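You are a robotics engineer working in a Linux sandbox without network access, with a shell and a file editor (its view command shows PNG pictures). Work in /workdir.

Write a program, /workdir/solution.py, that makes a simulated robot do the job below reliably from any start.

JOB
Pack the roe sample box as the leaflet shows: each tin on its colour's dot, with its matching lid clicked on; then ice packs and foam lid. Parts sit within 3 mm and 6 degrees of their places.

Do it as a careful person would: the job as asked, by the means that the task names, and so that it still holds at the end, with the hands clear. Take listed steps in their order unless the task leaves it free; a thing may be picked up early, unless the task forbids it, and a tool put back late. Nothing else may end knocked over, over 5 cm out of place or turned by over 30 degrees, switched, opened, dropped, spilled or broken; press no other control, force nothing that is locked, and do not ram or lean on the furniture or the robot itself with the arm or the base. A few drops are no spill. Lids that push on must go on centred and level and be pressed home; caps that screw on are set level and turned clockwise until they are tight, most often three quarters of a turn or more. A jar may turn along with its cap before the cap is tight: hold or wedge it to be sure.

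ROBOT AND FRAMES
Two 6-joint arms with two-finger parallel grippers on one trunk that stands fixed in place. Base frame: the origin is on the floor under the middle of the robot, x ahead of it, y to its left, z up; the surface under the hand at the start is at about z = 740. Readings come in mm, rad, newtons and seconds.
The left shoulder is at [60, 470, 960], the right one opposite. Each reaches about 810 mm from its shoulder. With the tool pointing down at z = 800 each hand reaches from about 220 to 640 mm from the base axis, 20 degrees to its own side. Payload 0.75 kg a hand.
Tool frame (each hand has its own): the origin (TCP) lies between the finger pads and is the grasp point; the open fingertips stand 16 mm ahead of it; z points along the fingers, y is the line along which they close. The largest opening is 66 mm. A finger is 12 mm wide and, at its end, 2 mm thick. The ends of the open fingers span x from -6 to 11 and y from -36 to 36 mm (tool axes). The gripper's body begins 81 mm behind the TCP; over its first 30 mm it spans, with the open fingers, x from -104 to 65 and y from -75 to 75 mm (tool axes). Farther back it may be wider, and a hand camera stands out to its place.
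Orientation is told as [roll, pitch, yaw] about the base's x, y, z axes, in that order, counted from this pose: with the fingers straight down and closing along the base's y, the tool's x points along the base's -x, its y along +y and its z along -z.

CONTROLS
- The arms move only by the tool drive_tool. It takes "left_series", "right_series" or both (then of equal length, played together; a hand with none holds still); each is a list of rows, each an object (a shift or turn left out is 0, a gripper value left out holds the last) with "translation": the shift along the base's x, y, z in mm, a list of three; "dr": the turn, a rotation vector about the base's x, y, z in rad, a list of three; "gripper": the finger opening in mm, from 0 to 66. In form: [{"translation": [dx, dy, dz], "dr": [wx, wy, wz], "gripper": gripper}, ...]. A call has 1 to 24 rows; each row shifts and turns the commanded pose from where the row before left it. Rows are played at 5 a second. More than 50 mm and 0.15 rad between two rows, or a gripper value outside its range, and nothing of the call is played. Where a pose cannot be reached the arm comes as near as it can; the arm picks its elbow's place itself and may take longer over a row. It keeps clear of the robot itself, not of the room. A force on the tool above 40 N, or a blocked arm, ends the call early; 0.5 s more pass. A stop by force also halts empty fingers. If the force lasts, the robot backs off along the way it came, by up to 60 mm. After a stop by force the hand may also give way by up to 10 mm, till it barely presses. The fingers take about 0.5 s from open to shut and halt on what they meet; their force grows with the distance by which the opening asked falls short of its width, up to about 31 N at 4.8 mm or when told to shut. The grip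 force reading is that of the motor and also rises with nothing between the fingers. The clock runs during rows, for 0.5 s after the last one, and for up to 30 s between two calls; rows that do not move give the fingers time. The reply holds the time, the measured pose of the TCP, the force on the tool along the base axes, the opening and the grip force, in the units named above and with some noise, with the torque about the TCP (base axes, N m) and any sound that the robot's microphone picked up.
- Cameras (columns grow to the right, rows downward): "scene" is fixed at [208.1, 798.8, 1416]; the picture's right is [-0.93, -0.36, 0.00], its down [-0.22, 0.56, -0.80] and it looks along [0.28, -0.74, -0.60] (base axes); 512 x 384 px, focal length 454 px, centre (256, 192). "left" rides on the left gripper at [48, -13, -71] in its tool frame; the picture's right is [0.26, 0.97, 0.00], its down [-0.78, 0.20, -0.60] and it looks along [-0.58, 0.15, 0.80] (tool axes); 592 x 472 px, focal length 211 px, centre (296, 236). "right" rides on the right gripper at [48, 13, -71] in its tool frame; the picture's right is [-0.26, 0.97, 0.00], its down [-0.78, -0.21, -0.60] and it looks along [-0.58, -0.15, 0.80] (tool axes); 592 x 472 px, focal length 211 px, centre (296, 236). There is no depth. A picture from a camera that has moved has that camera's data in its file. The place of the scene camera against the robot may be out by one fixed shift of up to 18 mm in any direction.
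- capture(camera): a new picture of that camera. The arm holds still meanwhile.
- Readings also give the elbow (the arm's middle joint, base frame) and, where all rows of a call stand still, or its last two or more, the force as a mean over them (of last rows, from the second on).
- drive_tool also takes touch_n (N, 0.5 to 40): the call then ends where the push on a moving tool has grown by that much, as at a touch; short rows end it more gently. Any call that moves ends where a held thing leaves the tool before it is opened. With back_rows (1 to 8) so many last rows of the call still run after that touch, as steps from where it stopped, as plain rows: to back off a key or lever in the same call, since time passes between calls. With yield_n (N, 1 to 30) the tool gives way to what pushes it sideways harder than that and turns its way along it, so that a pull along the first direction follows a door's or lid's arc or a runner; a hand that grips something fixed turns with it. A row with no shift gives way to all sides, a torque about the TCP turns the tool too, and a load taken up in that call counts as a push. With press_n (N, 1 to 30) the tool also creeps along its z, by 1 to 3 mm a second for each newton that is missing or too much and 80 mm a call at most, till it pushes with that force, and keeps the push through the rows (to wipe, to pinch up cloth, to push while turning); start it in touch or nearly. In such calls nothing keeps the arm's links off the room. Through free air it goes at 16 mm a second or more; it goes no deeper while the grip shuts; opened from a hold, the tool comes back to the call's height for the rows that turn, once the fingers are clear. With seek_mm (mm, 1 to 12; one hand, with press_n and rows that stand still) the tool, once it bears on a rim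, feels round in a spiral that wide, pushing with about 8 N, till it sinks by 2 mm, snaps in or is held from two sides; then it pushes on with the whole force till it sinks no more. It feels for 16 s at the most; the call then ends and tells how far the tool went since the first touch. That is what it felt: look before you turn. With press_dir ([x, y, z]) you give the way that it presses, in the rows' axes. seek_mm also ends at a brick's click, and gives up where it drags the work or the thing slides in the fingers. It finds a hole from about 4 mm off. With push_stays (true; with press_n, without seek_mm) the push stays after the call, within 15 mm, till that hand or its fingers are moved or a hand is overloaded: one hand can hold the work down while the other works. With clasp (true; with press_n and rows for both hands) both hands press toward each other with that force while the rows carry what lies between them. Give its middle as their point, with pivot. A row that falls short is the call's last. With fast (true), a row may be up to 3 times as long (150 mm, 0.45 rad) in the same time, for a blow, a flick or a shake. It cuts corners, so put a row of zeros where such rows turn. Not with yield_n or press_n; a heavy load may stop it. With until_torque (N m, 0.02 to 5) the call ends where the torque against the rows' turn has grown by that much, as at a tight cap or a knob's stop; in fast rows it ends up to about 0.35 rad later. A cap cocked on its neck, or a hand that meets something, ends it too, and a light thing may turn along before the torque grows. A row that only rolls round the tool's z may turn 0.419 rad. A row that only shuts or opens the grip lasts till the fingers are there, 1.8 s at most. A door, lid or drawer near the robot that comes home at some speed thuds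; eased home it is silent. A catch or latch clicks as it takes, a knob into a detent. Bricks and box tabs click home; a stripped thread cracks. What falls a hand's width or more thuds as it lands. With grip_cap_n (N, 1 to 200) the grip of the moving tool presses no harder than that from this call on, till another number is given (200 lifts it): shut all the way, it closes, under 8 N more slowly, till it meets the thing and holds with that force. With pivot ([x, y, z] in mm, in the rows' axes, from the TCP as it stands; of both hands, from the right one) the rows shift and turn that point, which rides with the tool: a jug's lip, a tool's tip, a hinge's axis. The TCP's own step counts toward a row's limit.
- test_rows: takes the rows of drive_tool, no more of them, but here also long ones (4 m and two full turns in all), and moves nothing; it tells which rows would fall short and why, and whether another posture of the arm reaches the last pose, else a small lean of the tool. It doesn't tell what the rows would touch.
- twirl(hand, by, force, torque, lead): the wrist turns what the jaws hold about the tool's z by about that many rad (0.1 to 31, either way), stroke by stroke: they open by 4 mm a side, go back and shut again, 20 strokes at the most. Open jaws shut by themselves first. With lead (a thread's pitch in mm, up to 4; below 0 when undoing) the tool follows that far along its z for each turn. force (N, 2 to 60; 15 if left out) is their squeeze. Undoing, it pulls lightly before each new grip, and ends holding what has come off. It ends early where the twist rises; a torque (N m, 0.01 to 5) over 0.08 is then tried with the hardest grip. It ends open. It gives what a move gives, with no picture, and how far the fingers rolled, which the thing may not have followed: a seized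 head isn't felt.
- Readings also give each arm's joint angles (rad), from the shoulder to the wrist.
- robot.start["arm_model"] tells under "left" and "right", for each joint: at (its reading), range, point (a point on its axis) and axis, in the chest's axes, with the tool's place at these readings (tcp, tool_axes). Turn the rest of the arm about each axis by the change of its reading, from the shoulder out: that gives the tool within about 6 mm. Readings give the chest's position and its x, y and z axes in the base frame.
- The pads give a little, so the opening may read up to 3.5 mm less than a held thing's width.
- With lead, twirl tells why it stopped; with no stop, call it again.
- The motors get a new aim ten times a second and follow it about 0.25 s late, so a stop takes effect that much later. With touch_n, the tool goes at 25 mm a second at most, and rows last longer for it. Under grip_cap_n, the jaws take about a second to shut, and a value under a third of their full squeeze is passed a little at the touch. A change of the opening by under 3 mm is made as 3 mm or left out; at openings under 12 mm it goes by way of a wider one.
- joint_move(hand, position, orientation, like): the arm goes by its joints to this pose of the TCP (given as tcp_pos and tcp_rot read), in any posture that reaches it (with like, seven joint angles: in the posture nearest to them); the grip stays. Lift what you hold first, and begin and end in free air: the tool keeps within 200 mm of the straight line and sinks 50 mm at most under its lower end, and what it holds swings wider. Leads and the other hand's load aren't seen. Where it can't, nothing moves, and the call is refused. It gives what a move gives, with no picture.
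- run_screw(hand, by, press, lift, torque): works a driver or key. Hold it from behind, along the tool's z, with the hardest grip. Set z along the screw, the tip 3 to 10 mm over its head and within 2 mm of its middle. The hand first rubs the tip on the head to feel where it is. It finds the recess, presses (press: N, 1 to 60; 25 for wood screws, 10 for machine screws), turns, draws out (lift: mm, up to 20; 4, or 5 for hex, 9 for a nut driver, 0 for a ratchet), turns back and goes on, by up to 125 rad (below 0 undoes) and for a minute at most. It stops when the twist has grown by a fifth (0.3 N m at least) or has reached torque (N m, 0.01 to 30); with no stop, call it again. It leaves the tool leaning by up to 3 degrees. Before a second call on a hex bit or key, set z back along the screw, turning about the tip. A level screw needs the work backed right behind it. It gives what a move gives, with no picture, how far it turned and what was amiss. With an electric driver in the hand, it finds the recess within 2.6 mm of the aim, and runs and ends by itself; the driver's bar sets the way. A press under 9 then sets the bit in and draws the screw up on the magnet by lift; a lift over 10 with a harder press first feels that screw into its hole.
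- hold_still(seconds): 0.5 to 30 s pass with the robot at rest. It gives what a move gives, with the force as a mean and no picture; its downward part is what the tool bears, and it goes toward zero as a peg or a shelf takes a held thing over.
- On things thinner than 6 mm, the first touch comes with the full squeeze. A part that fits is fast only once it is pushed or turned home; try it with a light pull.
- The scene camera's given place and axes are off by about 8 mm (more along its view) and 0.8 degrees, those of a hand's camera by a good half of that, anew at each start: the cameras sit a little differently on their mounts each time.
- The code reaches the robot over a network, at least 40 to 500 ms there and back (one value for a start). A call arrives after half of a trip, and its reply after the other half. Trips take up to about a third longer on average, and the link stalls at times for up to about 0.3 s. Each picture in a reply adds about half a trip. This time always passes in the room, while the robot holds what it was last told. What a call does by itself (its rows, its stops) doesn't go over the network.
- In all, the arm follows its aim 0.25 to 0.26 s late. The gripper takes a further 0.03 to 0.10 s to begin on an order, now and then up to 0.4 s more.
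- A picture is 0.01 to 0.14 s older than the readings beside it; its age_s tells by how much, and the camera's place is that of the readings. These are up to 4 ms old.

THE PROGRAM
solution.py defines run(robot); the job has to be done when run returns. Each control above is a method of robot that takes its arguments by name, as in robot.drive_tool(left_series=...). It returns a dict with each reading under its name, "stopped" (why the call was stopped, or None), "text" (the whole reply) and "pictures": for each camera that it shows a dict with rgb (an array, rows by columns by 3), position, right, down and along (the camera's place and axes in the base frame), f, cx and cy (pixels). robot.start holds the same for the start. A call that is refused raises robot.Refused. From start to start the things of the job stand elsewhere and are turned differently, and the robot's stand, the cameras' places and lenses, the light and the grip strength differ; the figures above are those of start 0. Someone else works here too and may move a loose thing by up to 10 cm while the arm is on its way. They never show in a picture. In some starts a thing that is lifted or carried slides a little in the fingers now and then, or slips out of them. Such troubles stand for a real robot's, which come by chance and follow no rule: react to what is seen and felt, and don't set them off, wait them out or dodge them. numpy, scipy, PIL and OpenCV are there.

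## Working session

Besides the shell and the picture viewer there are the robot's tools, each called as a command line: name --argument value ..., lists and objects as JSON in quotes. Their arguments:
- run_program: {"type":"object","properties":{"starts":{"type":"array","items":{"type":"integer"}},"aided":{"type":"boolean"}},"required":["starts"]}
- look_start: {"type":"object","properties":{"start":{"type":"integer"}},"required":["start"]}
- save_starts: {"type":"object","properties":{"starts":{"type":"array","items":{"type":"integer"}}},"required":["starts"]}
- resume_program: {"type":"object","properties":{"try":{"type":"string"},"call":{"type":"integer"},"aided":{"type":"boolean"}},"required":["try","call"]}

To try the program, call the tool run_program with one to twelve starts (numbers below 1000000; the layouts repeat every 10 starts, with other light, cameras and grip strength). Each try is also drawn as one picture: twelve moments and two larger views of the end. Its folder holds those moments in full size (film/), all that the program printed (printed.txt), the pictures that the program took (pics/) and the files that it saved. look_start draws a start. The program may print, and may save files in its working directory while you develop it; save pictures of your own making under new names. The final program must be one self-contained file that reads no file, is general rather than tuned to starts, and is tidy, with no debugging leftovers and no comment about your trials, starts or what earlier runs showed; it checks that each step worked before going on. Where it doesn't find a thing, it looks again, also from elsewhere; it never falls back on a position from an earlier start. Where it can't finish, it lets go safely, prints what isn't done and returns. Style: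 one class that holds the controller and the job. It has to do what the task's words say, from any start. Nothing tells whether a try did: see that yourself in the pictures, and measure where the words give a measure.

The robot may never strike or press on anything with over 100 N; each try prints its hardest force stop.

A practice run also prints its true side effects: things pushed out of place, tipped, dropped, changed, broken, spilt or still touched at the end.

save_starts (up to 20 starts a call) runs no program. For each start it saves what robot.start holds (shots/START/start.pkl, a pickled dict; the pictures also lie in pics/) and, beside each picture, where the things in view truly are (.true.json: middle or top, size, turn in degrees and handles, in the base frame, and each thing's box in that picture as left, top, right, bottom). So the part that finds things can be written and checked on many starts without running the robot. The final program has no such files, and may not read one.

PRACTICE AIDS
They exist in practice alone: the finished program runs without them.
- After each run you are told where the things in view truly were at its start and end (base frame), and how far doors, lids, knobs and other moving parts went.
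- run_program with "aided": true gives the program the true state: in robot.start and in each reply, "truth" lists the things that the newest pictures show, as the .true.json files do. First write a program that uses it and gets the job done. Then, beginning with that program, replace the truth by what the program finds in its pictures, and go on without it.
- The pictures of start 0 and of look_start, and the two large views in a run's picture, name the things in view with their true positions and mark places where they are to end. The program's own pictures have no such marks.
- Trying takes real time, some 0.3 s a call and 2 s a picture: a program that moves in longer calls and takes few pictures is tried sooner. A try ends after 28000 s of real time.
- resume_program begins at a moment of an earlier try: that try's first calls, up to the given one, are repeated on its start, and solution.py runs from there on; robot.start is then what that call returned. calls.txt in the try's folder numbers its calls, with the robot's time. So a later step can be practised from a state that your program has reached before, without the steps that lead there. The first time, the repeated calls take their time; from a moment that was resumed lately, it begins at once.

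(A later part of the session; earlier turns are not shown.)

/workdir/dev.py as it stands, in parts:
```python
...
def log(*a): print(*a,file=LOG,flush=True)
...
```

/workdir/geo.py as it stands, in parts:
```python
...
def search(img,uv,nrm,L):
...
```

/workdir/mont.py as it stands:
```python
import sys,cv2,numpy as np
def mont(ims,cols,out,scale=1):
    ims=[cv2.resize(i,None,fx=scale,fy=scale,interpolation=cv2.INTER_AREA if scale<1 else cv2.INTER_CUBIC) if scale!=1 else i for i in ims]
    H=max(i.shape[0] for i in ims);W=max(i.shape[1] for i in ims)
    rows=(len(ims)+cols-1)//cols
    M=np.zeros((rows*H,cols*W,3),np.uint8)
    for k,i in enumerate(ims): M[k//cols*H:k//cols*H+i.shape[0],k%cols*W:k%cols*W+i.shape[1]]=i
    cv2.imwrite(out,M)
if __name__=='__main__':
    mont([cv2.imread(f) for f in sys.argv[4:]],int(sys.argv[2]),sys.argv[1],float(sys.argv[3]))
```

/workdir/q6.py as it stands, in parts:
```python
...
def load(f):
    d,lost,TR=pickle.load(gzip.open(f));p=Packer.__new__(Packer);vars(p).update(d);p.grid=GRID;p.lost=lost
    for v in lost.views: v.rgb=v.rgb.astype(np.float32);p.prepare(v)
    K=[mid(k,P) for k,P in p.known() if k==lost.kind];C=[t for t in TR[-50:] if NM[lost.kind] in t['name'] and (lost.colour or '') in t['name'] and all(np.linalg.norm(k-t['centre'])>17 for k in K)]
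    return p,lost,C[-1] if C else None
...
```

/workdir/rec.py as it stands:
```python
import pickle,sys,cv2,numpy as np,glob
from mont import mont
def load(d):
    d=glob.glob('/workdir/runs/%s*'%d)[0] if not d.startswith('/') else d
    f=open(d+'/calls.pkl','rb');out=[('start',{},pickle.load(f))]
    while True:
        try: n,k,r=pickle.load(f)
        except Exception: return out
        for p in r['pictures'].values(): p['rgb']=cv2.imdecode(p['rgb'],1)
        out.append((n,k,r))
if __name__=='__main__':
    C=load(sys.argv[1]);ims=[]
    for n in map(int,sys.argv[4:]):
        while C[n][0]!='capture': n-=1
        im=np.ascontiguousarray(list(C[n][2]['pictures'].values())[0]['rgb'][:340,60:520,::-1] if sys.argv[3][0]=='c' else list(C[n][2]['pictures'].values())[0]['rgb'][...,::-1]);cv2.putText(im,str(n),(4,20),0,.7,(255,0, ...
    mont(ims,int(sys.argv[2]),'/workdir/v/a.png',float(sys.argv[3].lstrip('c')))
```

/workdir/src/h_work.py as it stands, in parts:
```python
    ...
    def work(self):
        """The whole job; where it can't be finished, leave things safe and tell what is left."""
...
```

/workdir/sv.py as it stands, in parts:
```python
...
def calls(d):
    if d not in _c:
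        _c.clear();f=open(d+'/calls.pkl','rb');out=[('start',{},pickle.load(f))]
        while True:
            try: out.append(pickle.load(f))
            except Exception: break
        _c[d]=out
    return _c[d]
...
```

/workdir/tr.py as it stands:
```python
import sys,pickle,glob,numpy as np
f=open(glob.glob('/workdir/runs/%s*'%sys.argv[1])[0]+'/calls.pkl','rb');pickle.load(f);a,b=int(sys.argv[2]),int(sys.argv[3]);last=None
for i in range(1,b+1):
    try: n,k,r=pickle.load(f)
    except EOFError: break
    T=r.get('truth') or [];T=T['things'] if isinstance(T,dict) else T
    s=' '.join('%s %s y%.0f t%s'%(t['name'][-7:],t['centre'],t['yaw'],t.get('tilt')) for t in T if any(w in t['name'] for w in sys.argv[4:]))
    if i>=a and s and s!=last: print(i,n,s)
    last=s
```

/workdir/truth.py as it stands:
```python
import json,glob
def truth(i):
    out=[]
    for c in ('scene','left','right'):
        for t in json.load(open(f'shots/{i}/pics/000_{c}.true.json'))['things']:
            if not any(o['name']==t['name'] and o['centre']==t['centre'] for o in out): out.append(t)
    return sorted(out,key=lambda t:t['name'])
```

```bash
cd /workdir && sed -n '170,232p' runs/040_start105/log.txt | cut -c1-230; python3 tr.py 040 222 300 orange | cut -c1-260; python3 rec.py 040 3 c1.0 235 237 241 245 253 266
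```

```text
222 approach right hold 40 op 66 cost 4.6
226   learn lid 0.88/132/1.00 sur 1.0 step [ 1.1 -0.9  1.  -0.2  0.1 -0.7]
228   learn lid 0.89/134/1.00 sur 0.8 step [-0.2 -0.2  0.6 -0.2  0.1 -0.7]
230   learn lid 0.81/122/1.00 sur 0.5 step [ 0.2  0.3  0.4  0.   0.  -0.8]
232   lower True [-1.   0.7  1.4 -0.1 -0.   0.8] F[ -7. -16.   4.] op66.0  
233   pick held [ 5.1 -0.  20.2] op 51.0
233 insert lid [-70.  35.] right
235   align True box 0.95/70 cont 0.66/76 held 0.58/73 rel(rad,tan,z) [  3.2 -12.1  53.6] lean 3.6 yaw -75.9 inhand [ 8.2  0.6 17.8] est-true [-3.9  0.5  5.6]
237   align True box 1.00/71 cont 0.67/74 held 0.53/66 rel(rad,tan,z) [ 6.1 -7.4 46.3] lean 0.6 yaw -74.8 inhand [ 8.2  0.6 17.9] est-true [-4.3  0.1  5.3]
238   sink [ 2.5  0.2  4.3  0.5 -0.8 -0.1] F[2. 1. 4.] op50.8  
239   sink [ 3.1 -2.9  0.7  0.4 -0.9 -0.3] F[2. 1. 5.] op50.8  
240   sink [-0.6  0.4 -1.5  0.3 -1.  -0.4] F[2. 2. 4.] op50.8  
241   align True box 0.88/72 cont 0.59/59 held 0.82/109 rel(rad,tan,z) [ 5.1 -3.9 15.3] lean 5.1 yaw -75.4 inhand [ 8.5 -0.1 23.5] est-true [-1.2  0.3  0.3]
242   sink [ 1.  -1.5 -7.7 -1.   5.2 -0.8] F[13. 11.  0.] op50.8  
243   sink [-0.2 -2.6 -3.8 -1.2  5.3 -0.9] F[13. 12. -4.] op50.8  
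244   sink [-0.6 -3.  -1.  -1.5  5.5 -1. ] F[ 0. -1. -2.] op50.8  
245   align True box 0.91/75 cont 0.58/59 held 0.80/106 rel(rad,tan,z) [-1.4 -2.  11.3] lean 4.2 yaw -75.9 inhand [ 8.1 -0.1 23.8] est-true [-0.5  0.8  0.3]
246   sink [-4.1  3.1  7.9 -1.   3.8 -0.6] F[ -9. -10.   4.] op50.8  
247   sink [-0.5  4.1  7.1 -0.6  3.3 -0.2] F[-11. -10.   7.] op50.8  
248   play F[-3. -3.  0.] op51.0 stopped in row 3 (right hand): it sank and bears again, or is held from two sides; the com 
249   sink [ 0.7  1.1  6.  -0.1  1.4 -0.3] F[-3. -2.  5.] op51.0  
250   sink [ 0.7  0.3  5.6 -0.1  1.1  0.1] F[-6. -6.  9.] op51.0  
251   sink [1.5 0.7 5.9 0.  0.5 0.1] F[-8. -6. 14.] op51.0  
251   insert False
251 recover RuntimeError('it did not go in')
251 insert lid [-70.  35.] right
253 insert RAISED RuntimeError('it does not show in the fingers')
253 recover RuntimeError('it does not show in the fingers')
253 insert lid [-70.  35.] right
255 insert RAISED RuntimeError('it does not show in the fingers')
255 recover RuntimeError('it does not show in the fingers')
255 set_down 
255   choose_spot [350.  80.]
260   sink [ 5.9 10.9 23.4  3.5 -3.1  0.9] F[-1. -1. 23.] op51.0  
261   sink [ 2.7  8.1  9.3  5.2 -3.6  0.3] F[ 3.  6. 22.] op51.0  
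264 pick 
264   choose_thing lid orange [352.  88.] right cost 2.6 tilt 25
264 approach right hold 25 op 66 cost 2.6
268 look_round [352.11  87.5  740.  ]
278 approach RAISED RuntimeError('it was not where it had been seen')
278 pick RAISED RuntimeError('it was not where it had been seen')
278 recover RuntimeError('it was not where it had been seen')
278 pick 
278   choose_thing lid orange [449.  75.] left cost 10.1 tilt 35
278 approach left hold 35 op 66 cost 10.1
282   learn lid 0.99/149/1.00 sur 1.3 step [ 0.  -0.2  1.4  0.3  0.   0.2]
284   learn lid 0.97/145/1.00 sur 0.7 step [ 0.1 -0.2  0.4  0.2 -0.1  0. ]
286   learn lid 0.91/137/1.00 sur 0.8 step [ 0.3  0.4  0.6  0.1 -0.  -0.3]
289   lower True [-0.1 -1.  -0.5 -0.8 -0.7  0.2] F[ 2. -1.  4.] op66.0  
290   pick held [ 3.2 -0.  18.9] op 51.2
290 insert lid [-70. -35.] left
292   align False box 0.26/38 cont 0.26/35 held 0.82/106 rel(rad,tan,z) [  2.1 -15.9  53.5] lean 1.1 yaw 60.1 inhand [ 3.7 -0.1 18.1] est-true [ 6.1 -7.7 16.5]
294   align True box 0.71/92 cont 0.67/60 held 0.81/105 rel(rad,tan,z) [-1.6 -8.2 31.4] lean 1.0 yaw 60.5 inhand [ 3.9 -0.2 17.9] est-true [-0.3 -0.8  1.4]
295   sink [ 2.6 -2.3 21.5 -0.6 -0.5  0.6] F[-14.  20.   2.] op51.2  
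296   sink [ -2.2   2.9 -15.3   0.3   0.2   0.4] F[ 15. -24.  -5.] op51.2  
297   sink [ 1.  -2.5 13.9 -0.6 -0.4  0.5] F[-12.  17.   0.] op51.2  
298   align True box 0.72/97 cont 0.66/77 held 0.84/109 rel(rad,tan,z) [ 3.5 -3.6 35.6] lean 0.9 yaw 60.6 inhand [ 3.9 -0.1 18. ] est-true [-0.4 -0.9  1.6]
299   sink [-0.8  0.8 -6.2 -0.2 -0.   0.4] F[ 10. -14.  -2.] op51.2  
300   sink [-1.6  0.2 -2.6 -0.2 -0.1  0.5] F[-8. 12. -1.] op51.2  
301   sink [ 0.8  0.5  4.2 -0.4 -0.2  0.5] F[-11.  15.  -0.] op51.2  
302   align True box 0.79/87 cont 0.65/53 held 0.81/104 rel(rad,tan,z) [ 1.4  1.5 15.6] lean 0.6 yaw 60.5 inhand [ 3.6 -0.  18.4] est-true [ 0.1 -1.1  0.6]
303   sink [ 2.3 -1.2  6.5 -0.9 -0.5  0.5] F[ 7. -9.  2.] op51.2  
304   sink [ 1.2  0.2 -1.9 -1.  -0.7  0.7] F[ 12. -17.   1.] op51.2  
233 drive_tool roe tin [513.0, -79.0, 771.0] y-48 t0 roe tin [582.0, -79.0, 771.0] y-7 t0 tin lid [337.0, 180.0, 746.0] y107 t0 tin lid [458.0, 73.0, 746.0] y-51 t0
234 drive_tool roe tin [513.0, -79.0, 771.0] y-48 t0 roe tin [582.0, -79.0, 771.0] y-7 t0 tin lid [595.0, -88.0, 832.0] y48 t3 tin lid [458.0, 73.0, 746.0] y-51 t0
236 drive_tool roe tin [513.0, -79.0, 771.0] y-48 t0 roe tin [582.0, -79.0, 771.0] y-7 t0 tin lid [595.0, -82.0, 825.0] y49 t5 tin lid [458.0, 73.0, 746.0] y-51 t0
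238 drive_tool roe tin [513.0, -79.0, 771.0] y-48 t0 roe tin [582.0, -79.0, 771.0] y-7 t0 tin lid [595.0, -82.0, 816.0] y49 t5 tin lid [458.0, 73.0, 746.0] y-51 t0
239 drive_tool roe tin [513.0, -79.0, 771.0] y-48 t0 roe tin [582.0, -79.0, 771.0] y-7 t0 tin lid [594.0, -84.0, 807.0] y49 t5 tin lid [458.0, 73.0, 746.0] y-51 t0
240 drive_tool roe tin [513.0, -79.0, 771.0] y-48 t0 roe tin [582.0, -79.0, 771.0] y-7 t0 tin lid [589.0, -80.0, 799.0] y49 t5 tin lid [458.0, 73.0, 746.0] y-51 t0
242 drive_tool roe tin [513.0, -79.0, 771.0] y-48 t0 roe tin [581.0, -79.0, 771.0] y-7 t0 tin lid [586.0, -82.0, 795.0] y48 t5 tin lid [458.0, 73.0, 746.0] y-51 t0
243 drive_tool roe tin [512.0, -79.0, 771.0] y-48 t0 roe tin [581.0, -79.0, 771.0] y-6 t0 tin lid [583.0, -83.0, 795.0] y48 t5 tin lid [458.0, 73.0, 746.0] y-51 t0
244 drive_tool roe tin [512.0, -79.0, 771.0] y-48 t0 roe tin [581.0, -79.0, 771.0] y-6 t0 tin lid [582.0, -83.0, 795.0] y48 t4 tin lid [458.0, 73.0, 746.0] y-51 t0
246 drive_tool roe tin [512.0, -79.0, 771.0] y-48 t0 roe tin [581.0, -79.0, 771.0] y-5 t0 tin lid [578.0, -77.0, 796.0] y49 t4 tin lid [458.0, 73.0, 746.0] y-51 t0
247 drive_tool roe tin [513.0, -79.0, 771.0] y-48 t0 roe tin [583.0, -79.0, 772.0] y-5 t4 tin lid [582.0, -76.0, 795.0] y49 t3 tin lid [458.0, 73.0, 746.0] y-51 t0
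248 drive_tool roe tin [512.0, -78.0, 771.0] y-48 t0 roe tin [582.0, -79.0, 771.0] y-3 t0 tin lid [584.0, -79.0, 789.0] y50 t15 tin lid [458.0, 73.0, 746.0] y-51 t0
249 drive_tool roe tin [512.0, -78.0, 771.0] y-48 t0 roe tin [583.0, -78.0, 771.0] y-3 t0 tin lid [585.0, -78.0, 790.0] y49 t15 tin lid [458.0, 73.0, 746.0] y-51 t0
250 drive_tool roe tin [513.0, -78.0, 771.0] y-48 t0 roe tin [583.0, -78.0, 771.0] y-3 t0 tin lid [585.0, -77.0, 790.0] y50 t16 tin lid [458.0, 73.0, 746.0] y-51 t0
251 drive_tool roe tin [513.0, -78.0, 771.0] y-48 t0 roe tin [583.0, -78.0, 771.0] y-3 t2 tin lid [586.0, -77.0, 790.0] y50 t18 tin lid [458.0, 73.0, 746.0] y-51 t0
252 drive_tool roe tin [512.0, -81.0, 771.0] y-48 t0 roe tin [591.0, -92.0, 806.0] y-3 t3 tin lid [594.0, -91.0, 824.0] y50 t19 tin lid [458.0, 73.0, 746.0] y-51 t0
254 drive_tool roe tin [512.0, -81.0, 771.0] y-48 t0 roe tin [594.0, -84.0, 824.0] y-2 t2 tin lid [597.0, -83.0, 842.0] y51 t17 tin lid [458.0, 73.0, 746.0] y-51 t0
256 drive_tool roe tin [512.0, -81.0, 771.0] y-48 t0 roe tin [358.0, 72.0, 822.0] y11 t2 tin lid [360.0, 74.0, 841.0] y64 t17 tin lid [458.0, 73.0, 746.0] y-51 t0
257 drive_tool roe tin [512.0, -81.0, 771.0] y-48 t0 roe tin [359.0, 76.0, 803.0] y11 t1 tin lid [361.0, 77.0, 822.0] y64 t17 tin lid [458.0, 73.0, 746.0] y-51 t0
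259 drive_tool roe tin [512.0, -81.0, 771.0] y-48 t0 roe tin [362.0, 82.0, 757.0] y12 t0 tin lid [364.0, 84.0, 776.0] y65 t17 tin lid [458.0, 73.0, 746.0] y-51 t0
260 drive_tool roe tin [512.0, -81.0, 771.0] y-48 t0 roe tin [363.0, 85.0, 757.0] y12 t0 tin lid [365.0, 86.0, 775.0] y64 t15 tin lid [458.0, 73.0, 746.0] y-51 t0
261 drive_tool roe tin [512.0, -81.0, 771.0] y-48 t0 roe tin [363.0, 83.0, 757.0] y13 t0 tin lid [364.0, 83.0, 774.0] y64 t10 tin lid [458.0, 73.0, 746.0] y-51 t0
262 drive_tool roe tin [512.0, -81.0, 771.0] y-48 t0 roe tin [362.0, 83.0, 757.0] y14 t0 tin lid [363.0, 83.0, 774.0] y64 t10 tin lid [458.0, 73.0, 746.0] y-51 t0
265 drive_tool roe tin [512.0, -81.0, 771.0] y-48 t0 roe tin [364.0, 82.0, 757.0] y13 t0 tin lid [365.0, 83.0, 774.0] y64 t10 tin lid [458.0, 73.0, 746.0] y-51 t0
290 drive_tool roe tin [512.0, -81.0, 771.0] y-48 t0 roe tin [364.0, 82.0, 757.0] y13 t0 tin lid [365.0, 83.0, 774.0] y64 t10 tin lid [459.0, 73.0, 746.0] y-51 t0
291 drive_tool roe tin [512.0, -81.0, 771.0] y-48 t0 roe tin [364.0, 82.0, 757.0] y13 t0 tin lid [365.0, 83.0, 774.0] y64 t10 tin lid [492.0, -85.0, 819.0] y8 t3
292 capture roe tin [512.0, -81.0, 771.0] y-48 t0 roe tin [364.0, 82.0, 757.0] y13 t0 tin lid [365.0, 83.0, 774.0] y64 t10 tin lid [493.0, -86.0, 821.0] y8 t3
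293 drive_tool roe tin [512.0, -81.0, 771.0] y-48 t0 roe tin [364.0, 82.0, 757.0] y13 t0 tin lid [365.0, 83.0, 774.0] y64 t10 tin lid [504.0, -85.0, 814.0] y8 t0
295 drive_tool roe tin [512.0, -81.0, 771.0] y-48 t0 roe tin [364.0, 82.0, 757.0] y13 t0 tin lid [365.0, 83.0, 774.0] y64 t10 tin lid [510.0, -89.0, 837.0] y8 t1
296 drive_tool roe tin [512.0, -81.0, 771.0] y-48 t0 roe tin [364.0, 82.0, 757.0] y13 t0 tin lid [365.0, 83.0, 774.0] y64 t10 tin lid [507.0, -82.0, 794.0] y8 t0
297 drive_tool roe tin [512.0, -81.0, 771.0] y-48 t0 roe tin [364.0, 82.0, 757.0] y13 t0 tin lid [365.0, 83.0, 774.0] y64 t10 tin lid [511.0, -86.0, 818.0] y8 t1
299 drive_tool roe tin [512.0, -81.0, 771.0] y-48 t0 roe tin [364.0, 82.0, 757.0] y13 t0 tin lid [365.0, 83.0, 774.0] y64 t10 tin lid [510.0, -82.0, 794.0] y8 t1
300 drive_tool roe tin [512.0, -81.0, 771.0] y-48 t0 roe tin [364.0, 82.0, 757.0] y13 t0 tin lid [365.0, 83.0, 774.0] y64 t10 tin lid [510.0, -82.0, 795.0] y8 t1
```

View /workdir/v/a.png

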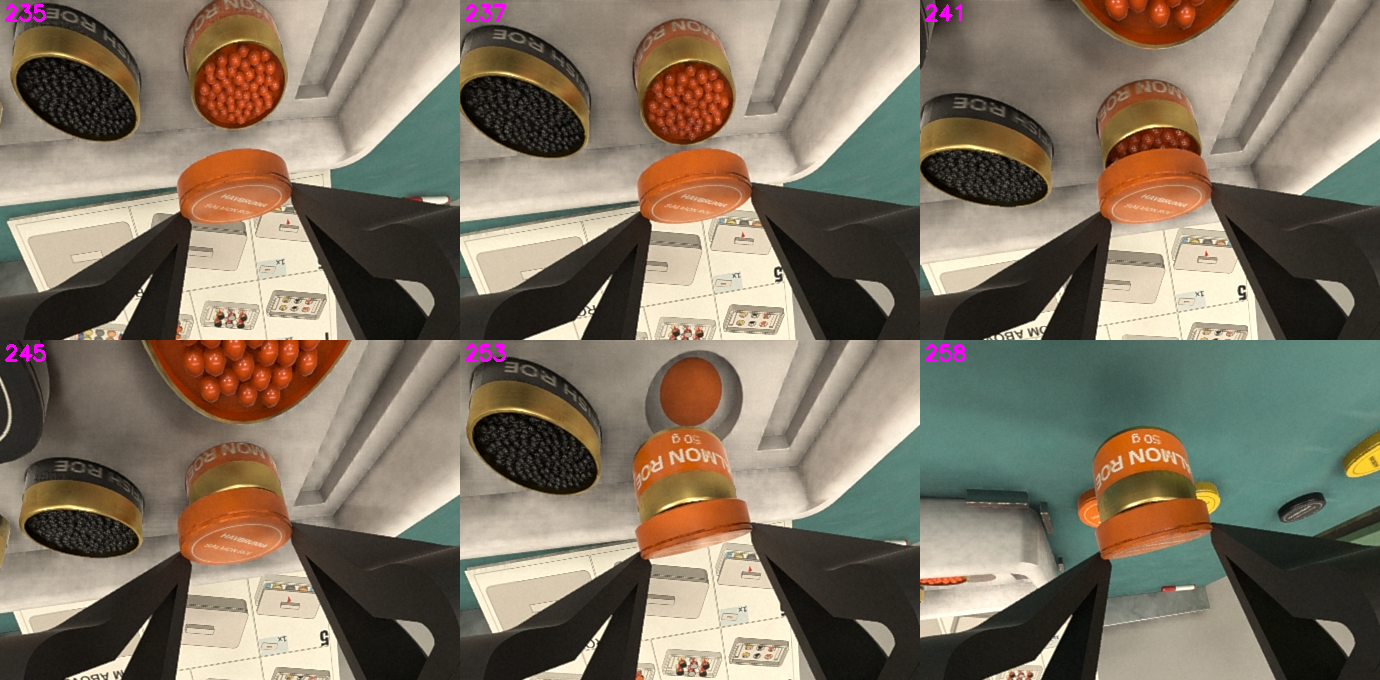

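```bash
cd /workdir && cat > /tmp/e.py <<'E'
import pickle,glob,numpy as np,os
f=open(glob.glob('runs/040*')[0]+'/calls.pkl','rb');pickle.load(f);n=0
while n<320:
    _,k,r=pickle.load(f);n+=1
    for h in ('left','right'):
        if h+'_series' in k and (n<5 or 232<n<252 and n%2==0 or 289<n<305): print(n,h,len(k[h+'_series']),r[h+'_joint angles'],r[h+'_tcp_pos'],r['stopped'])
    if _=='joint_move': print(n,k,r['right_joint angles'],r['text'][:200])
E
python3 /tmp/e.py
```

```text
1 right 7 [0.105, 0.885, 0.0, 0.925, 3.032, -0.867, -3.058] [709.5, -418.6, 855.3] None
2 right 7 [0.105, 0.855, 0.0, 0.805, 3.033, -1.028, -3.063] [710.5, -420.1, 906.6] None
3 {'hand': 'right', 'position': [710.5, -420.1, 906.6], 'orientation': [-0.08, -0.459, 0.078], 'like': [0.105, 0.885, 0.0, 0.925, -0.10959265358979309, 0.867, 0.08359265358979329]} [0.106, 0.866, 0.0, 0.817, -0.103, 1.028, 0.079] time: 739.5
left_tcp_pos: [363.6, 462.8, 1014.3]
left_tcp_rot: [-0.032, -0.07, -0.021]
left_wrist_force: [0.2, -0.9, -0.2]
left_ft_torque: [-0.03, -0.02, 0.0]
left_opening: 65.5
left_grip_force: 0.1
l
4 right 4 [0.105, 0.867, 0.0, 0.815, -0.103, 1.03, 0.079] [707.1, -419.5, 895.0] None
234 right 19 [0.747, 0.812, 0.0, 1.157, -0.609, 0.588, 0.805] [582.5, -72.9, 859.2] None
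236 right 5 [0.737, 0.843, 0.0, 1.101, -0.485, 0.616, 0.693] [583.6, -68.8, 851.7] None
238 right 3 [0.737, 0.857, 0.0, 1.108, -0.504, 0.593, 0.716] [584.1, -68.1, 842.6] None
240 right 2 [0.749, 0.873, 0.0, 1.14, -0.555, 0.562, 0.784] [576.8, -65.9, 825.6] None
242 right 1 [0.75, 0.871, 0.0, 1.159, -0.567, 0.553, 0.803] [573.8, -67.5, 820.5] None
244 right 1 [0.756, 0.864, 0.0, 1.166, -0.567, 0.565, 0.806] [570.5, -68.1, 821.2] None
246 right 2 [0.768, 0.864, 0.0, 1.164, -0.572, 0.567, 0.813] [566.2, -62.1, 822.1] None
248 right 3 [0.763, 0.876, 0.0, 1.185, -0.656, 0.508, 0.887] [571.5, -63.1, 815.1] stopped in row 3 (right hand): it sank and bears again, or is held from two sides; the commanded pose is now the measured one
250 right 1 [0.764, 0.878, 0.0, 1.185, -0.674, 0.499, 0.906] [572.5, -61.7, 815.3] None
290 left 2 [0.609, 0.794, 0.0, 1.531, 0.953, 0.583, -1.705] [461.9, 80.4, 761.9] None
291 left 18 [0.993, 1.161, 0.0, 0.443, -0.298, 0.963, 0.545] [487.1, -96.3, 854.9] None
293 left 4 [0.977, 1.152, 0.0, 0.538, -0.314, 0.873, 0.56] [494.1, -89.2, 832.5] None
295 left 1 [0.972, 1.145, 0.0, 0.487, -0.307, 0.899, 0.546] [500.2, -92.3, 855.4] None
296 left 5 [0.972, 1.154, 0.0, 0.604, -0.335, 0.798, 0.586] [496.6, -85.9, 812.4] None
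297 left 2 [0.97, 1.143, 0.0, 0.552, -0.321, 0.838, 0.567] [500.6, -89.7, 836.8] None
299 left 4 [0.967, 1.154, 0.0, 0.607, -0.333, 0.782, 0.588] [499.4, -85.4, 812.5] None
300 left 1 [0.967, 1.152, 0.0, 0.611, -0.333, 0.784, 0.586] [499.1, -85.3, 813.1] None
301 left 1 [0.962, 1.15, 0.0, 0.6, -0.33, 0.789, 0.579] [502.1, -84.1, 816.9] None
303 left 3 [0.962, 1.155, 0.0, 0.614, -0.339, 0.764, 0.592] [502.7, -85.1, 811.7] None
304 left 2 [0.963, 1.154, 0.0, 0.646, -0.354, 0.735, 0.614] [501.3, -83.7, 803.2] None
```

```bash
cd /workdir && cat > /tmp/e.py <<'E'
import pickle,glob,numpy as np,os,re
rows=[]
for d in sorted(glob.glob('runs/02[1-5]*')+glob.glob('runs/03[12]*')+glob.glob('runs/040*')):
    try: f=open(d+'/calls.pkl','rb');pickle.load(f)
    except Exception: continue
    J={};n=0;last=None
    while True:
        try: _,k,r=pickle.load(f);n+=1
        except Exception: break
        if 'left_joint angles' in r: last={h:r[h+'_joint angles'] for h in('left','right')}
        J[n]=last
    cur=None
    for l in open(d+'/log.txt'):
        w=l.split()
        if len(w)<3: continue
        if w[1]=='insert' and w[2] in('tin','lid','pack','cover'): cur=dict(d=d[5:],n=int(w[0]),kind=w[2],hand=w[-1],al=[],sk=[],seek=False)
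        elif cur and w[1]=='align':
            m=re.search(r'held (\S+)/(\d+) rel\(rad,tan,z\) \[(.*?)\] lean (\S+) yaw \S+ inhand \[(.*?)\]',l)
            cur['al'].append(dict(n=int(w[0]),share=float(m[1]),rel=np.array(m[3].split(),float),lean=float(m[4]),ih=np.array(m[5].split(),float),j=J[int(w[0])][cur['hand']]))
        elif cur and w[1]=='sink': cur['sk'].append(np.array(re.search(r'\[(.*?)\]',l)[1].split(),float))
        elif cur and w[1]=='play' and ('sank' in l or 'fe' in l): cur['seek']=True
        elif cur and w[1]=='insert': cur['res']=w[2];rows.append(cur);cur=None
pickle.dump(rows,open('/tmp/ins.pkl','wb'))
E
python3 /tmp/e.py; cat > /tmp/e.py <<'E'
import pickle,numpy as np
np.set_printoptions(suppress=True,precision=2,linewidth=200)
R=[r for r in pickle.load(open('/tmp/ins.pkl','rb')) if r['res']!='RAISED' and len(r['sk'])>=6]
for kind in('tin','lid','pack','cover'):
    Q=[r for r in R if r['kind']==kind];print(kind,len(Q),'False',sum(r['res']=='False' for r in Q),'seek',sum(r['seek'] for r in Q))
    print(' share pct',np.percentile([a['share'] for r in Q for a in r['al']],[0,1,3,10,50]))
    for lo,hi in((0,.7),(.7,.8),(.8,.9),(.9,1.1),(1.1,1.4),(1.4,3)):
        S=[r for r in Q if lo<=r['al'][-1]['j'][3]<hi]
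        if S:
            e=np.array([np.hypot(*r['al'][-1 if kind in('tin','lid') else 3]['rel'][:2]) for r in S]);z=np.array([max(abs(s[2]) for s in r['sk'][:6]) for r in S])
            print('  j3 %.1f-%.1f n %d miss %s zerr %s seek %d false %d'%(lo,hi,len(S),np.percentile(e,[50,90,100]),np.percentile(z,[50,90,100]),sum(r['seek'] for r in S),sum(r['res']=='False' for r in S)))
print()
for r in R:
    if r['kind'] in('tin','lid') and (r['seek'] or r['res']=='False' or min(a['share'] for a in r['al'])<.63 or r['al'][-1]['lean']>2):
        print(r['d'],r['n'],r['kind'],r['res'],'seek'*r['seek'],[a['share'] for a in r['al']],[a['lean'] for a in r['al']],r['al'][-1]['rel'],np.array([a['ih'][2] for a in r['al']]))
E
python3 /tmp/e.py
```

```text
tin 305 False 13 seek 22
 share pct [0.57 0.64 0.69 0.76 0.85]
  j3 0.0-0.7 n 8 miss [1.63 1.85 2.27] zerr [ 7.35 17.28 21.2 ] seek 3 false 0
  j3 0.7-0.8 n 15 miss [1.12 2.64 2.97] zerr [ 8.1  12.62 17.7 ] seek 6 false 3
  j3 0.8-0.9 n 29 miss [1.06 1.96 2.75] zerr [ 3.7  7.7 10.4] seek 2 false 1
  j3 0.9-1.1 n 54 miss [1.09 2.11 3.91] zerr [ 2.55  6.53 11.2 ] seek 3 false 3
  j3 1.1-1.4 n 116 miss [0.81 1.41 2.77] zerr [1.2 2.8 8.5] seek 7 false 2
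  j3 1.4-3.0 n 83 miss [0.71 1.21 2.25] zerr [1.   1.78 8.  ] seek 1 false 4
lid 253 False 8 seek 8
 share pct [0.53 0.64 0.68 0.72 0.81]
  j3 0.0-0.7 n 5 miss [1.06 1.72 2.05] zerr [ 3.9  14.94 21.5 ] seek 0 false 0
  j3 0.7-0.8 n 16 miss [1.29 2.45 2.78] zerr [ 8.35 14.7  17.1 ] seek 2 false 1
  j3 0.8-0.9 n 8 miss [1.   1.46 1.91] zerr [ 5.2   8.81 11.4 ] seek 2 false 1
  j3 0.9-1.1 n 62 miss [ 1.    1.92 10.06] zerr [ 7.45 11.7  14.3 ] seek 1 false 3
  j3 1.1-1.4 n 109 miss [0.7  1.53 5.24] zerr [ 2.    7.18 12.7 ] seek 3 false 2
  j3 1.4-3.0 n 53 miss [0.73 1.48 2.79] zerr [1.6  7.22 9.9 ] seek 0 false 1
pack 73 False 0 seek 3
 share pct [0.51 0.62 0.67 0.73 0.88]
  j3 0.7-0.8 n 1 miss [0.98 0.98 0.98] zerr [4.1 4.1 4.1] seek 0 false 0
  j3 0.8-0.9 n 5 miss [1.5  2.58 3.23] zerr [4.9  5.92 6.  ] seek 0 false 0
  j3 0.9-1.1 n 17 miss [1.97 3.44 3.82] zerr [3.7 6.3 7.6] seek 1 false 0
  j3 1.1-1.4 n 39 miss [1.03 3.63 9.58] zerr [ 1.7   5.18 11.  ] seek 2 false 0
  j3 1.4-3.0 n 11 miss [1.12 3.2  5.71] zerr [1.7 5.6 6. ] seek 0 false 0
cover 41 False 0 seek 0
 share pct [0.71 0.76 0.81 0.87 0.96]
  j3 0.7-0.8 n 3 miss [1.86 2.31 2.42] zerr [ 7.4  10.68 11.5 ] seek 0 false 0
  j3 0.8-0.9 n 1 miss [7.6 7.6 7.6] zerr [6.8 6.8 6.8] seek 0 false 0
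  j3 0.9-1.1 n 10 miss [1.37 2.15 2.6 ] zerr [ 2.7   5.95 10.9 ] seek 0 false 0
  j3 1.1-1.4 n 24 miss [ 2.52  7.68 10.22] zerr [ 2.95 10.53 12.8 ] seek 0 false 0
  j3 1.4-3.0 n 3 miss [1.48 2.2  2.38] zerr [1.5  3.82 4.4 ] seek 0 false 0

021_start22 249 tin True seek [0.93, 0.9, 0.9, 0.9] [0.3, 0.6, 0.6, 0.5] [ 0.6  0.8 12.2] [33.7 33.6 33.5 33.6]
021_start25 208 tin True seek [0.69, 0.74, 0.87, 0.84] [0.6, 0.5, 0.8, 0.9] [ 0.4  0.7 12.9] [34.2 33.9 33.9 33.9]
021_start26 145 tin False seek [0.88, 0.92, 0.89, 0.9] [0.5, 0.1, 1.3, 2.3] [ 1.3  1.2 15.6] [30.6 30.6 30.4 30.3]
021_start26 165 tin True seek [0.82, 0.81, 0.85, 0.83] [4.1, 0.5, 0.6, 0.2] [-0.4  0.8 14.9] [33.1 33.2 33.1 33.1]
021_start28 254 tin True  [0.86, 0.85, 0.86, 0.85] [1.5, 0.5, 2.7, 2.8] [-0.4  0.1 12.2] [32.8 32.8 32.5 32.5]
021_start28 356 tin False  [0.86, 0.87, 0.91, 0.9] [0.2, 0.1, 0.9, 1.1] [ 0.6 -0.8 13.5] [35.  35.3 34.5 34.3]
021_start29 188 tin True seek [0.87, 0.81, 0.82, 0.82] [0.3, 0.8, 0.9, 0.9] [ 0.3 -1.2 13.1] [35.3 35.3 35.1 35. ]
021_start29 402 lid True  [0.68, 0.67, 0.62, 0.73] [1.0, 0.9, 0.7, 0.7] [ 0.3  0.  11.7] [18.5 18.1 18.1 18. ]
022_start31 215 tin False seek [0.89, 0.9, 0.92, 0.9] [1.4, 0.1, 0.4, 0.7] [-1.6 -2.5 11.9] [31.8 31.8 31.7 31. ]
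022_start32 118 tin False  [0.82, 0.84, 0.8, 0.87] [0.5, 1.0, 1.3, 1.2] [ 2.2  0.1 16.2] [34.1 32.1 31.9 32. ]
022_start32 134 tin True seek [0.77, 0.81, 0.8, 0.86] [5.9, 1.0, 0.9, 0.6] [-0.5  0.2 16.8] [33.7 33.8 33.7 33.8]
022_start32 289 tin True seek [0.84, 0.91, 0.91, 0.9] [0.7, 0.5, 0.7, 0.8] [ 0.1  0.6 12.5] [35.6 35.4 35.3 35.4]
022_start33 88 tin True  [0.83, 0.86, 0.84, 0.87] [0.9, 0.2, 1.5, 2.2] [-0.9 -0.5 11.4] [36.1 36.  35.8 36. ]
022_start33 315 lid True  [0.9, 0.93, 0.88, 0.95] [0.9, 0.2, 0.6, 15.8] [ 4.  -2.8 18.2] [18.8 18.7 18.7 18.7]
022_start33 380 lid True seek [0.91, 0.91, 0.9, 0.96] [0.8, 0.2, 0.5, 13.9] [ 3.9 -3.5 17.2] [19.3 19.3 19.3 18.9]
022_start37 485 lid False  [0.75, 0.68, 0.56, 0.69] [1.7, 0.5, 1.2, 2.2] [ 4.7 -8.9 22.8] [19.  18.7 18.6 18.5]
022_start37 500 lid False  [0.67, 0.7, 0.68, 0.69] [3.2, 0.1, 1.0, 5.0] [ 4.7 -8.6 23.1] [18.2 18.2 18.3 18.4]
022_start37 515 lid False  [0.65, 0.69, 0.65, 0.66] [4.0, 0.0, 1.0, 2.7] [ 4.8  0.2 16.5] [17.9 18.2 17.8 17.9]
022_start37 551 lid True seek [0.74, 0.74, 0.7, 0.74] [0.3, 0.3, 0.7, 0.5] [ 1.3  1.4 12.9] [17.7 17.4 18.  17.5]
023_start42 435 tin True seek [0.84, 0.89, 0.89, 0.87] [0.8, 0.1, 0.8, 1.2] [ 0.2  1.5 13.1] [36.3 36.7 35.7 35.5]
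024_start46 146 tin True  [0.62, 0.63, 0.64, 0.68] [1.0, 0.0, 0.3, 0.5] [-1.7 -1.5 11.8] [29.5 29.4 29.5 29.5]
024_start46 494 lid True  [0.61, 0.61, 0.64, 0.55] [0.6, 0.4, 0.7, 0.6] [-2.3 -0.9 10.1] [20.4 20.1 19.9 19.9]
024_start47 175 tin True  [0.59, 0.77, 0.73, 0.66] [3.4, 0.1, 3.1, 3.3] [ 0.7  0.2 10.9] [30.  30.5 29.5 29.8]
024_start47 439 lid False seek [0.77, 0.73, 0.76, 0.76] [2.2, 0.2, 0.2, 0.1] [ 1.4  0.1 14.2] [17.4 17.7 17.5 17.3]
024_start48 721 lid True seek [0.82, 0.83, 0.83, 0.85] [1.8, 0.8, 0.5, 0.8] [ 0.9 -1.2 14.5] [19.9 20.1 20.1 20. ]
024_start50 211 tin True  [0.63, 0.63, 0.57, 0.59] [0.9, 0.4, 0.6, 0.7] [-0.6  0.7 12.7] [28.7 28.7 28.4 27.7]
025_start52 146 tin True seek [0.78, 0.75, 0.75, 0.86] [1.0, 0.3, 0.3, 0.8] [-2.2  0.  11.8] [29.5 29.5 29.6 28.9]
025_start52 440 lid True  [0.75, 0.81, 0.75, 0.8] [0.4, 0.6, 0.4, 2.2] [-1.2  0.2  6.4] [18.6 18.6 18.6 18.7]
025_start53 235 tin True seek [0.9, 0.85, 0.9, 0.85] [0.1, 0.4, 1.1, 1.0] [ 0.7  1.5 12. ] [33.7 33.6 33.5 33.8]
025_start53 457 lid True seek [0.84, 0.85, 0.77, 0.77] [2.2, 0.8, 0.4, 0.5] [-1.3  0.4  9.6] [20.1 20.1 20.4 20.4]
025_start54 473 lid False  [0.7, 0.69, 0.69, 0.69] [1.5, 0.5, 0.4, 0.5] [ 0.9 -2.4 12.4] [19.8 19.6 18.8 19.1]
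025_start54 514 lid True  [0.75, 0.73, 0.72, 0.74] [1.8, 0.4, 1.4, 2.4] [-1.1 -0.3 10.9] [19.9 19.9 19.9 20. ]
025_start55 495 lid True  [0.79, 0.79, 0.81, 0.56, 0.71] [1.3, 2.7, 0.3, 0.4, 0.5] [-0.3 -0.3  9.5] [19.2 19.2 19.5 18.5 18.9]
025_start56 270 tin False  [0.72, 0.76, 0.83, 0.81] [0.6, 0.3, 0.9, 0.9] [ 1.6  0.9 13.3] [30.9 31.2 30.  30. ]
025_start57 174 tin True seek [0.72, 0.71, 0.71, 0.65] [3.2, 0.1, 1.0, 0.4] [ 1.5  2.3 12. ] [29.9 30.  30.  30.1]
025_start59 294 tin True seek [0.78, 0.76, 0.88, 0.91] [0.2, 0.3, 1.2, 1.4] [ 0.1 -0.9 12.5] [35.4 35.5 34.6 34.6]
025_start60 119 tin False  [0.88, 0.84, 0.89, 0.9] [0.5, 0.6, 0.4, 0.9] [ 0.3  2.5 12.5] [28.6 28.6 28.1 28.2]
025_start60 166 tin False  [0.7, 0.64, 0.64, 0.67] [0.9, 0.4, 0.6, 0.5] [ 0.4 -0.8 15.4] [28.5 28.3 28.1 27.9]
025_start60 185 tin True seek [0.72, 0.93, 0.96, 0.91] [14.8, 0.2, 0.3, 1.1] [-0.8  0.1 12.9] [31.4 31.3 31.4 31.3]
025_start60 341 tin False  [0.81, 0.82, 0.82, 0.84] [0.4, 0.2, 1.0, 1.4] [ 0.9  1.7 14.3] [35.9 35.9 34.9 35. ]
031_start62 100 tin True seek [0.84, 0.86, 0.82, 0.83] [1.2, 1.2, 1.4, 1.5] [ 0.2  1.6 13.2] [34.6 34.3 34.2 34.2]
031_start62 324 tin True seek [0.78, 0.78, 0.81, 0.85] [0.1, 0.3, 1.7, 1.8] [ 0.4  0.7 13.4] [33.4 33.4 34.3 34.3]
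031_start65 311 tin True seek [0.85, 0.78, 0.91, 0.9] [0.4, 0.5, 0.3, 0.6] [ 0.2 -0.5 13.7] [36.3 36.6 36.1 35.9]
031_start66 146 tin True seek [0.76, 0.75, 0.77, 0.77] [1.7, 0.3, 1.8, 1.7] [ 0.6  2.2 15.7] [32.3 32.3 32.2 31.5]
031_start66 300 tin True seek [0.85, 0.83, 0.86, 0.86] [0.6, 0.2, 1.6, 1.1] [ 3.9  0.3 15.7] [37.  37.4 36.2 36.2]
031_start66 405 lid False  [0.77, 0.87, 0.77, 0.78] [1.6, 0.8, 0.4, 1.1] [-0.9  0.9 10.4] [17.1 17.6 17.4 17.5]
031_start66 480 lid True seek [0.73, 0.74, 0.75, 0.74] [2.6, 0.9, 0.7, 0.7] [ 1.5  1.9 18.1] [20.3 19.9 20.2 19.8]
031_start68 221 tin True  [0.84, 0.85, 0.86, 0.9] [1.9, 1.2, 2.0, 2.2] [-0.1  0.2 12.2] [34.8 34.7 37.2 37.2]
031_start68 376 lid True  [0.88, 0.82, 0.82, 0.9] [3.3, 0.6, 2.4, 2.2] [ 0.2  0.8 11.8] [25.7 25.7 25.7 25.6]
031_start70 150 tin True  [0.64, 0.6, 0.67, 0.67] [1.0, 0.3, 0.9, 1.1] [ 0.1 -0.7 13.2] [29.7 30.2 30.2 29.8]
031_start71 448 lid False  [0.85, 0.85, 0.84, 0.8] [2.4, 0.6, 0.9, 0.9] [ 1.7  2.2 17.8] [19.1 19.6 19.7 19.9]
032_start102 87 tin False seek [0.92, 0.89, 0.86, 0.89, 0.85] [1.4, 1.7, 0.9, 0.2, 1.2] [ 3.4  1.  19.2] [35.4 35.1 35.1 35.  34.9]
032_start102 241 tin True seek [0.77, 0.79, 0.75, 0.72] [0.8, 0.3, 0.6, 0.1] [-0.5  0.9 12.1] [28.8 28.4 28.2 27.7]
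032_start103 318 tin False seek [0.88, 0.78, 0.81, 0.8] [1.3, 0.7, 0.2, 0.2] [ 0.   0.  14.8] [35.1 34.8 34.8 34.6]
032_start103 567 lid True seek [0.84, 0.81, 0.76, 0.71] [2.8, 0.5, 0.5, 0.8] [-1.1  0.  11.6] [19.7 19.8 20.2 20.1]
032_start105 455 tin False  [0.9, 0.91, 0.8, 0.86] [3.2, 0.3, 0.3, 0.3] [ 1.  -0.3 12.6] [32.1 32.2 32.1 32.1]
032_start105 471 tin False  [0.87, 0.91, 0.84, 0.85] [0.4, 0.3, 0.5, 0.5] [-0.3  0.5 12.8] [32.2 32.2 32.1 32.1]
032_start105 487 tin False  [0.84, 0.89, 0.81, 0.88] [0.6, 0.1, 0.3, 0.2] [ 1.4 -0.4 13.4] [31.9 32.  31.9 31.8]
040_start105 233 lid False seek [0.58, 0.53, 0.82, 0.8] [3.6, 0.6, 5.1, 4.2] [-1.4 -2.  11.3] [17.8 17.9 23.5 23.8]
```

```bash
cd /workdir && export OMP_NUM_THREADS=1 && cp -r src keep/src_040 && wc -l runs/040_start105/calls.txt && sed -n '444,446p;692,695p' runs/040_start105/calls.txt && cat > st2.py <<'E'
# st2.py RUN FROMRUN FROMCALL LAST: replay a resumed run, pickling states
import sys,os,pickle,glob,types,cv2,gzip,numpy as np
d,d0,n0,last=sys.argv[1:5]
D=glob.glob('/workdir/runs/%s*'%d)[0];G={};exec(''.join(open(f).read() for f in sorted(glob.glob('/workdir/keep/src_%s/*.py'%d[:3]))),G)
class Replay:
    Refused=KeyError
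    def __init__(s): s.f=open(D+'/calls.pkl','rb');s.start=pickle.load(s.f);s.n=0
    def __getattr__(s,name):
        def call(**k):
            if s.n>=int(last): raise EOFError
            n,kk,r=pickle.load(s.f);s.n+=1;assert n==name,(s.n,n,name)
            for p in r['pictures'].values(): p['rgb']=cv2.imdecode(p['rgb'],1)
            return r
        return call
r=Replay();p=G['Packer'].__new__(G['Packer']);vars(p).update(pickle.load(gzip.open(glob.glob('/workdir/runs/%s*'%d0)[0]+'/states/%s.pkl.gz'%n0)))
x,y=np.meshgrid(np.arange(*G['GRID_X'],G['CELL']),np.arange(*G['GRID_Y'],G['CELL']),indexing='ij');p.grid=np.dstack([x,y,0*x]);p.robot=r
g=p.go_on;os.makedirs(D+'/states',exist_ok=True)
def go_on(go):
    pickle.dump({k:v for k,v in vars(p).items() if k not in('robot','grid') and not isinstance(v,types.FunctionType)},gzip.open(D+'/states/%d.pkl.gz'%r.n,'wb',1));g(go)
p.go_on=go_on
try: p.work()
except EOFError: pass
print(sorted(int(f.split('.')[0]) for f in os.listdir(D+'/states')))
E
python3 st2.py 040 032_start105 443 256; cat t5.py | head -30
```

```text
1145 runs/040_start105/calls.txt
444 733.2 s drive_tool
445 735.2 s drive_tool
446 739.5 s joint_move
692 1054.7 s drive_tool
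693 1055.5 s drive_tool
694 1056.2 s drive_tool
695 1058.0 s drive_tool
[0, 3, 14, 31, 32, 44, 54, 65, 82, 83, 94, 104, 115, 132, 133, 146, 156, 168, 185, 186, 197, 213, 222, 233, 251, 253, 255]
import pickle,sys,glob,numpy as np,build,cv2,time
exec(build.source())
from truth import truth
from mont import mont
np.set_printoptions(suppress=True,linewidth=200,precision=2)
def state(d):
    p=Packer.__new__(Packer);vars(p).update(pickle.load(open(glob.glob('/workdir/runs/%s*'%d)[0]+'/state.pkl','rb')));return p
def report(p,n):
    T=truth(n%20);tb=[t for t in T if 'sample' in t['name']][0];G=pose(tb['centre'][:2]+[740],turn('z',-np.pi/2))@inverse(p.box_pose());s='';used=[]
    for th in p.things:
        c=(G@th.pose)[:3,3];m=min(T,key=lambda t:np.hypot(*(c[:2]-t['centre'][:2])));e=np.hypot(*(c[:2]-m['centre'][:2]))
        nm={'tin':'%s roe tin'%th.colour,'lid':'%s tin lid'%th.colour,'pack':'small ice pack','cover':'foam box lid'}[th.kind]
        if nm!=m['name'] or e>25: s+=' [BAD %s %s w%.3f near %s %.0f]'%(nm,c[:2].round(),th.weight,m['name'],e)
        else: used.append(m);s+=' %s%.0f'%(th.kind[0],e)+('/%.0f'%np.degrees(wrap(heading(G@th.pose)-np.radians(m['yaw']),np.pi)) if th.kind not in ROUND else '')
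    print(n,len(p.things),s,'MISSING',[(t['name'],t['centre'][:2]) for t in T if t not in used and t is not tb])
def themap(p):
    im=np.ascontiguousarray(np.dstack([p.bare*120,p.pale*120,(p.leaflet>0)*(80+p.leaflet*.6)]).astype(np.uint8))
    for t in p.things: im[p.footprint(t.kind,t.pose)]={'tin':(0,255,255),'lid':(255,0,255),'pack':(255,255,0),'cover':(255,255,255)}[t.kind]
    im[p.footprint('box',p.box_pose())]=(200,200,200)
    return im[::-1,::-1]
if __name__=='__main__':
    ims=[]
    for n in (3,4,5,8):
        p=state('009_start%d'%n);report(p,n);ims.append(themap(p));print(p.dots,p.box_pose()[:3,3])
    mont(ims,2,'v/a.png',1)
```

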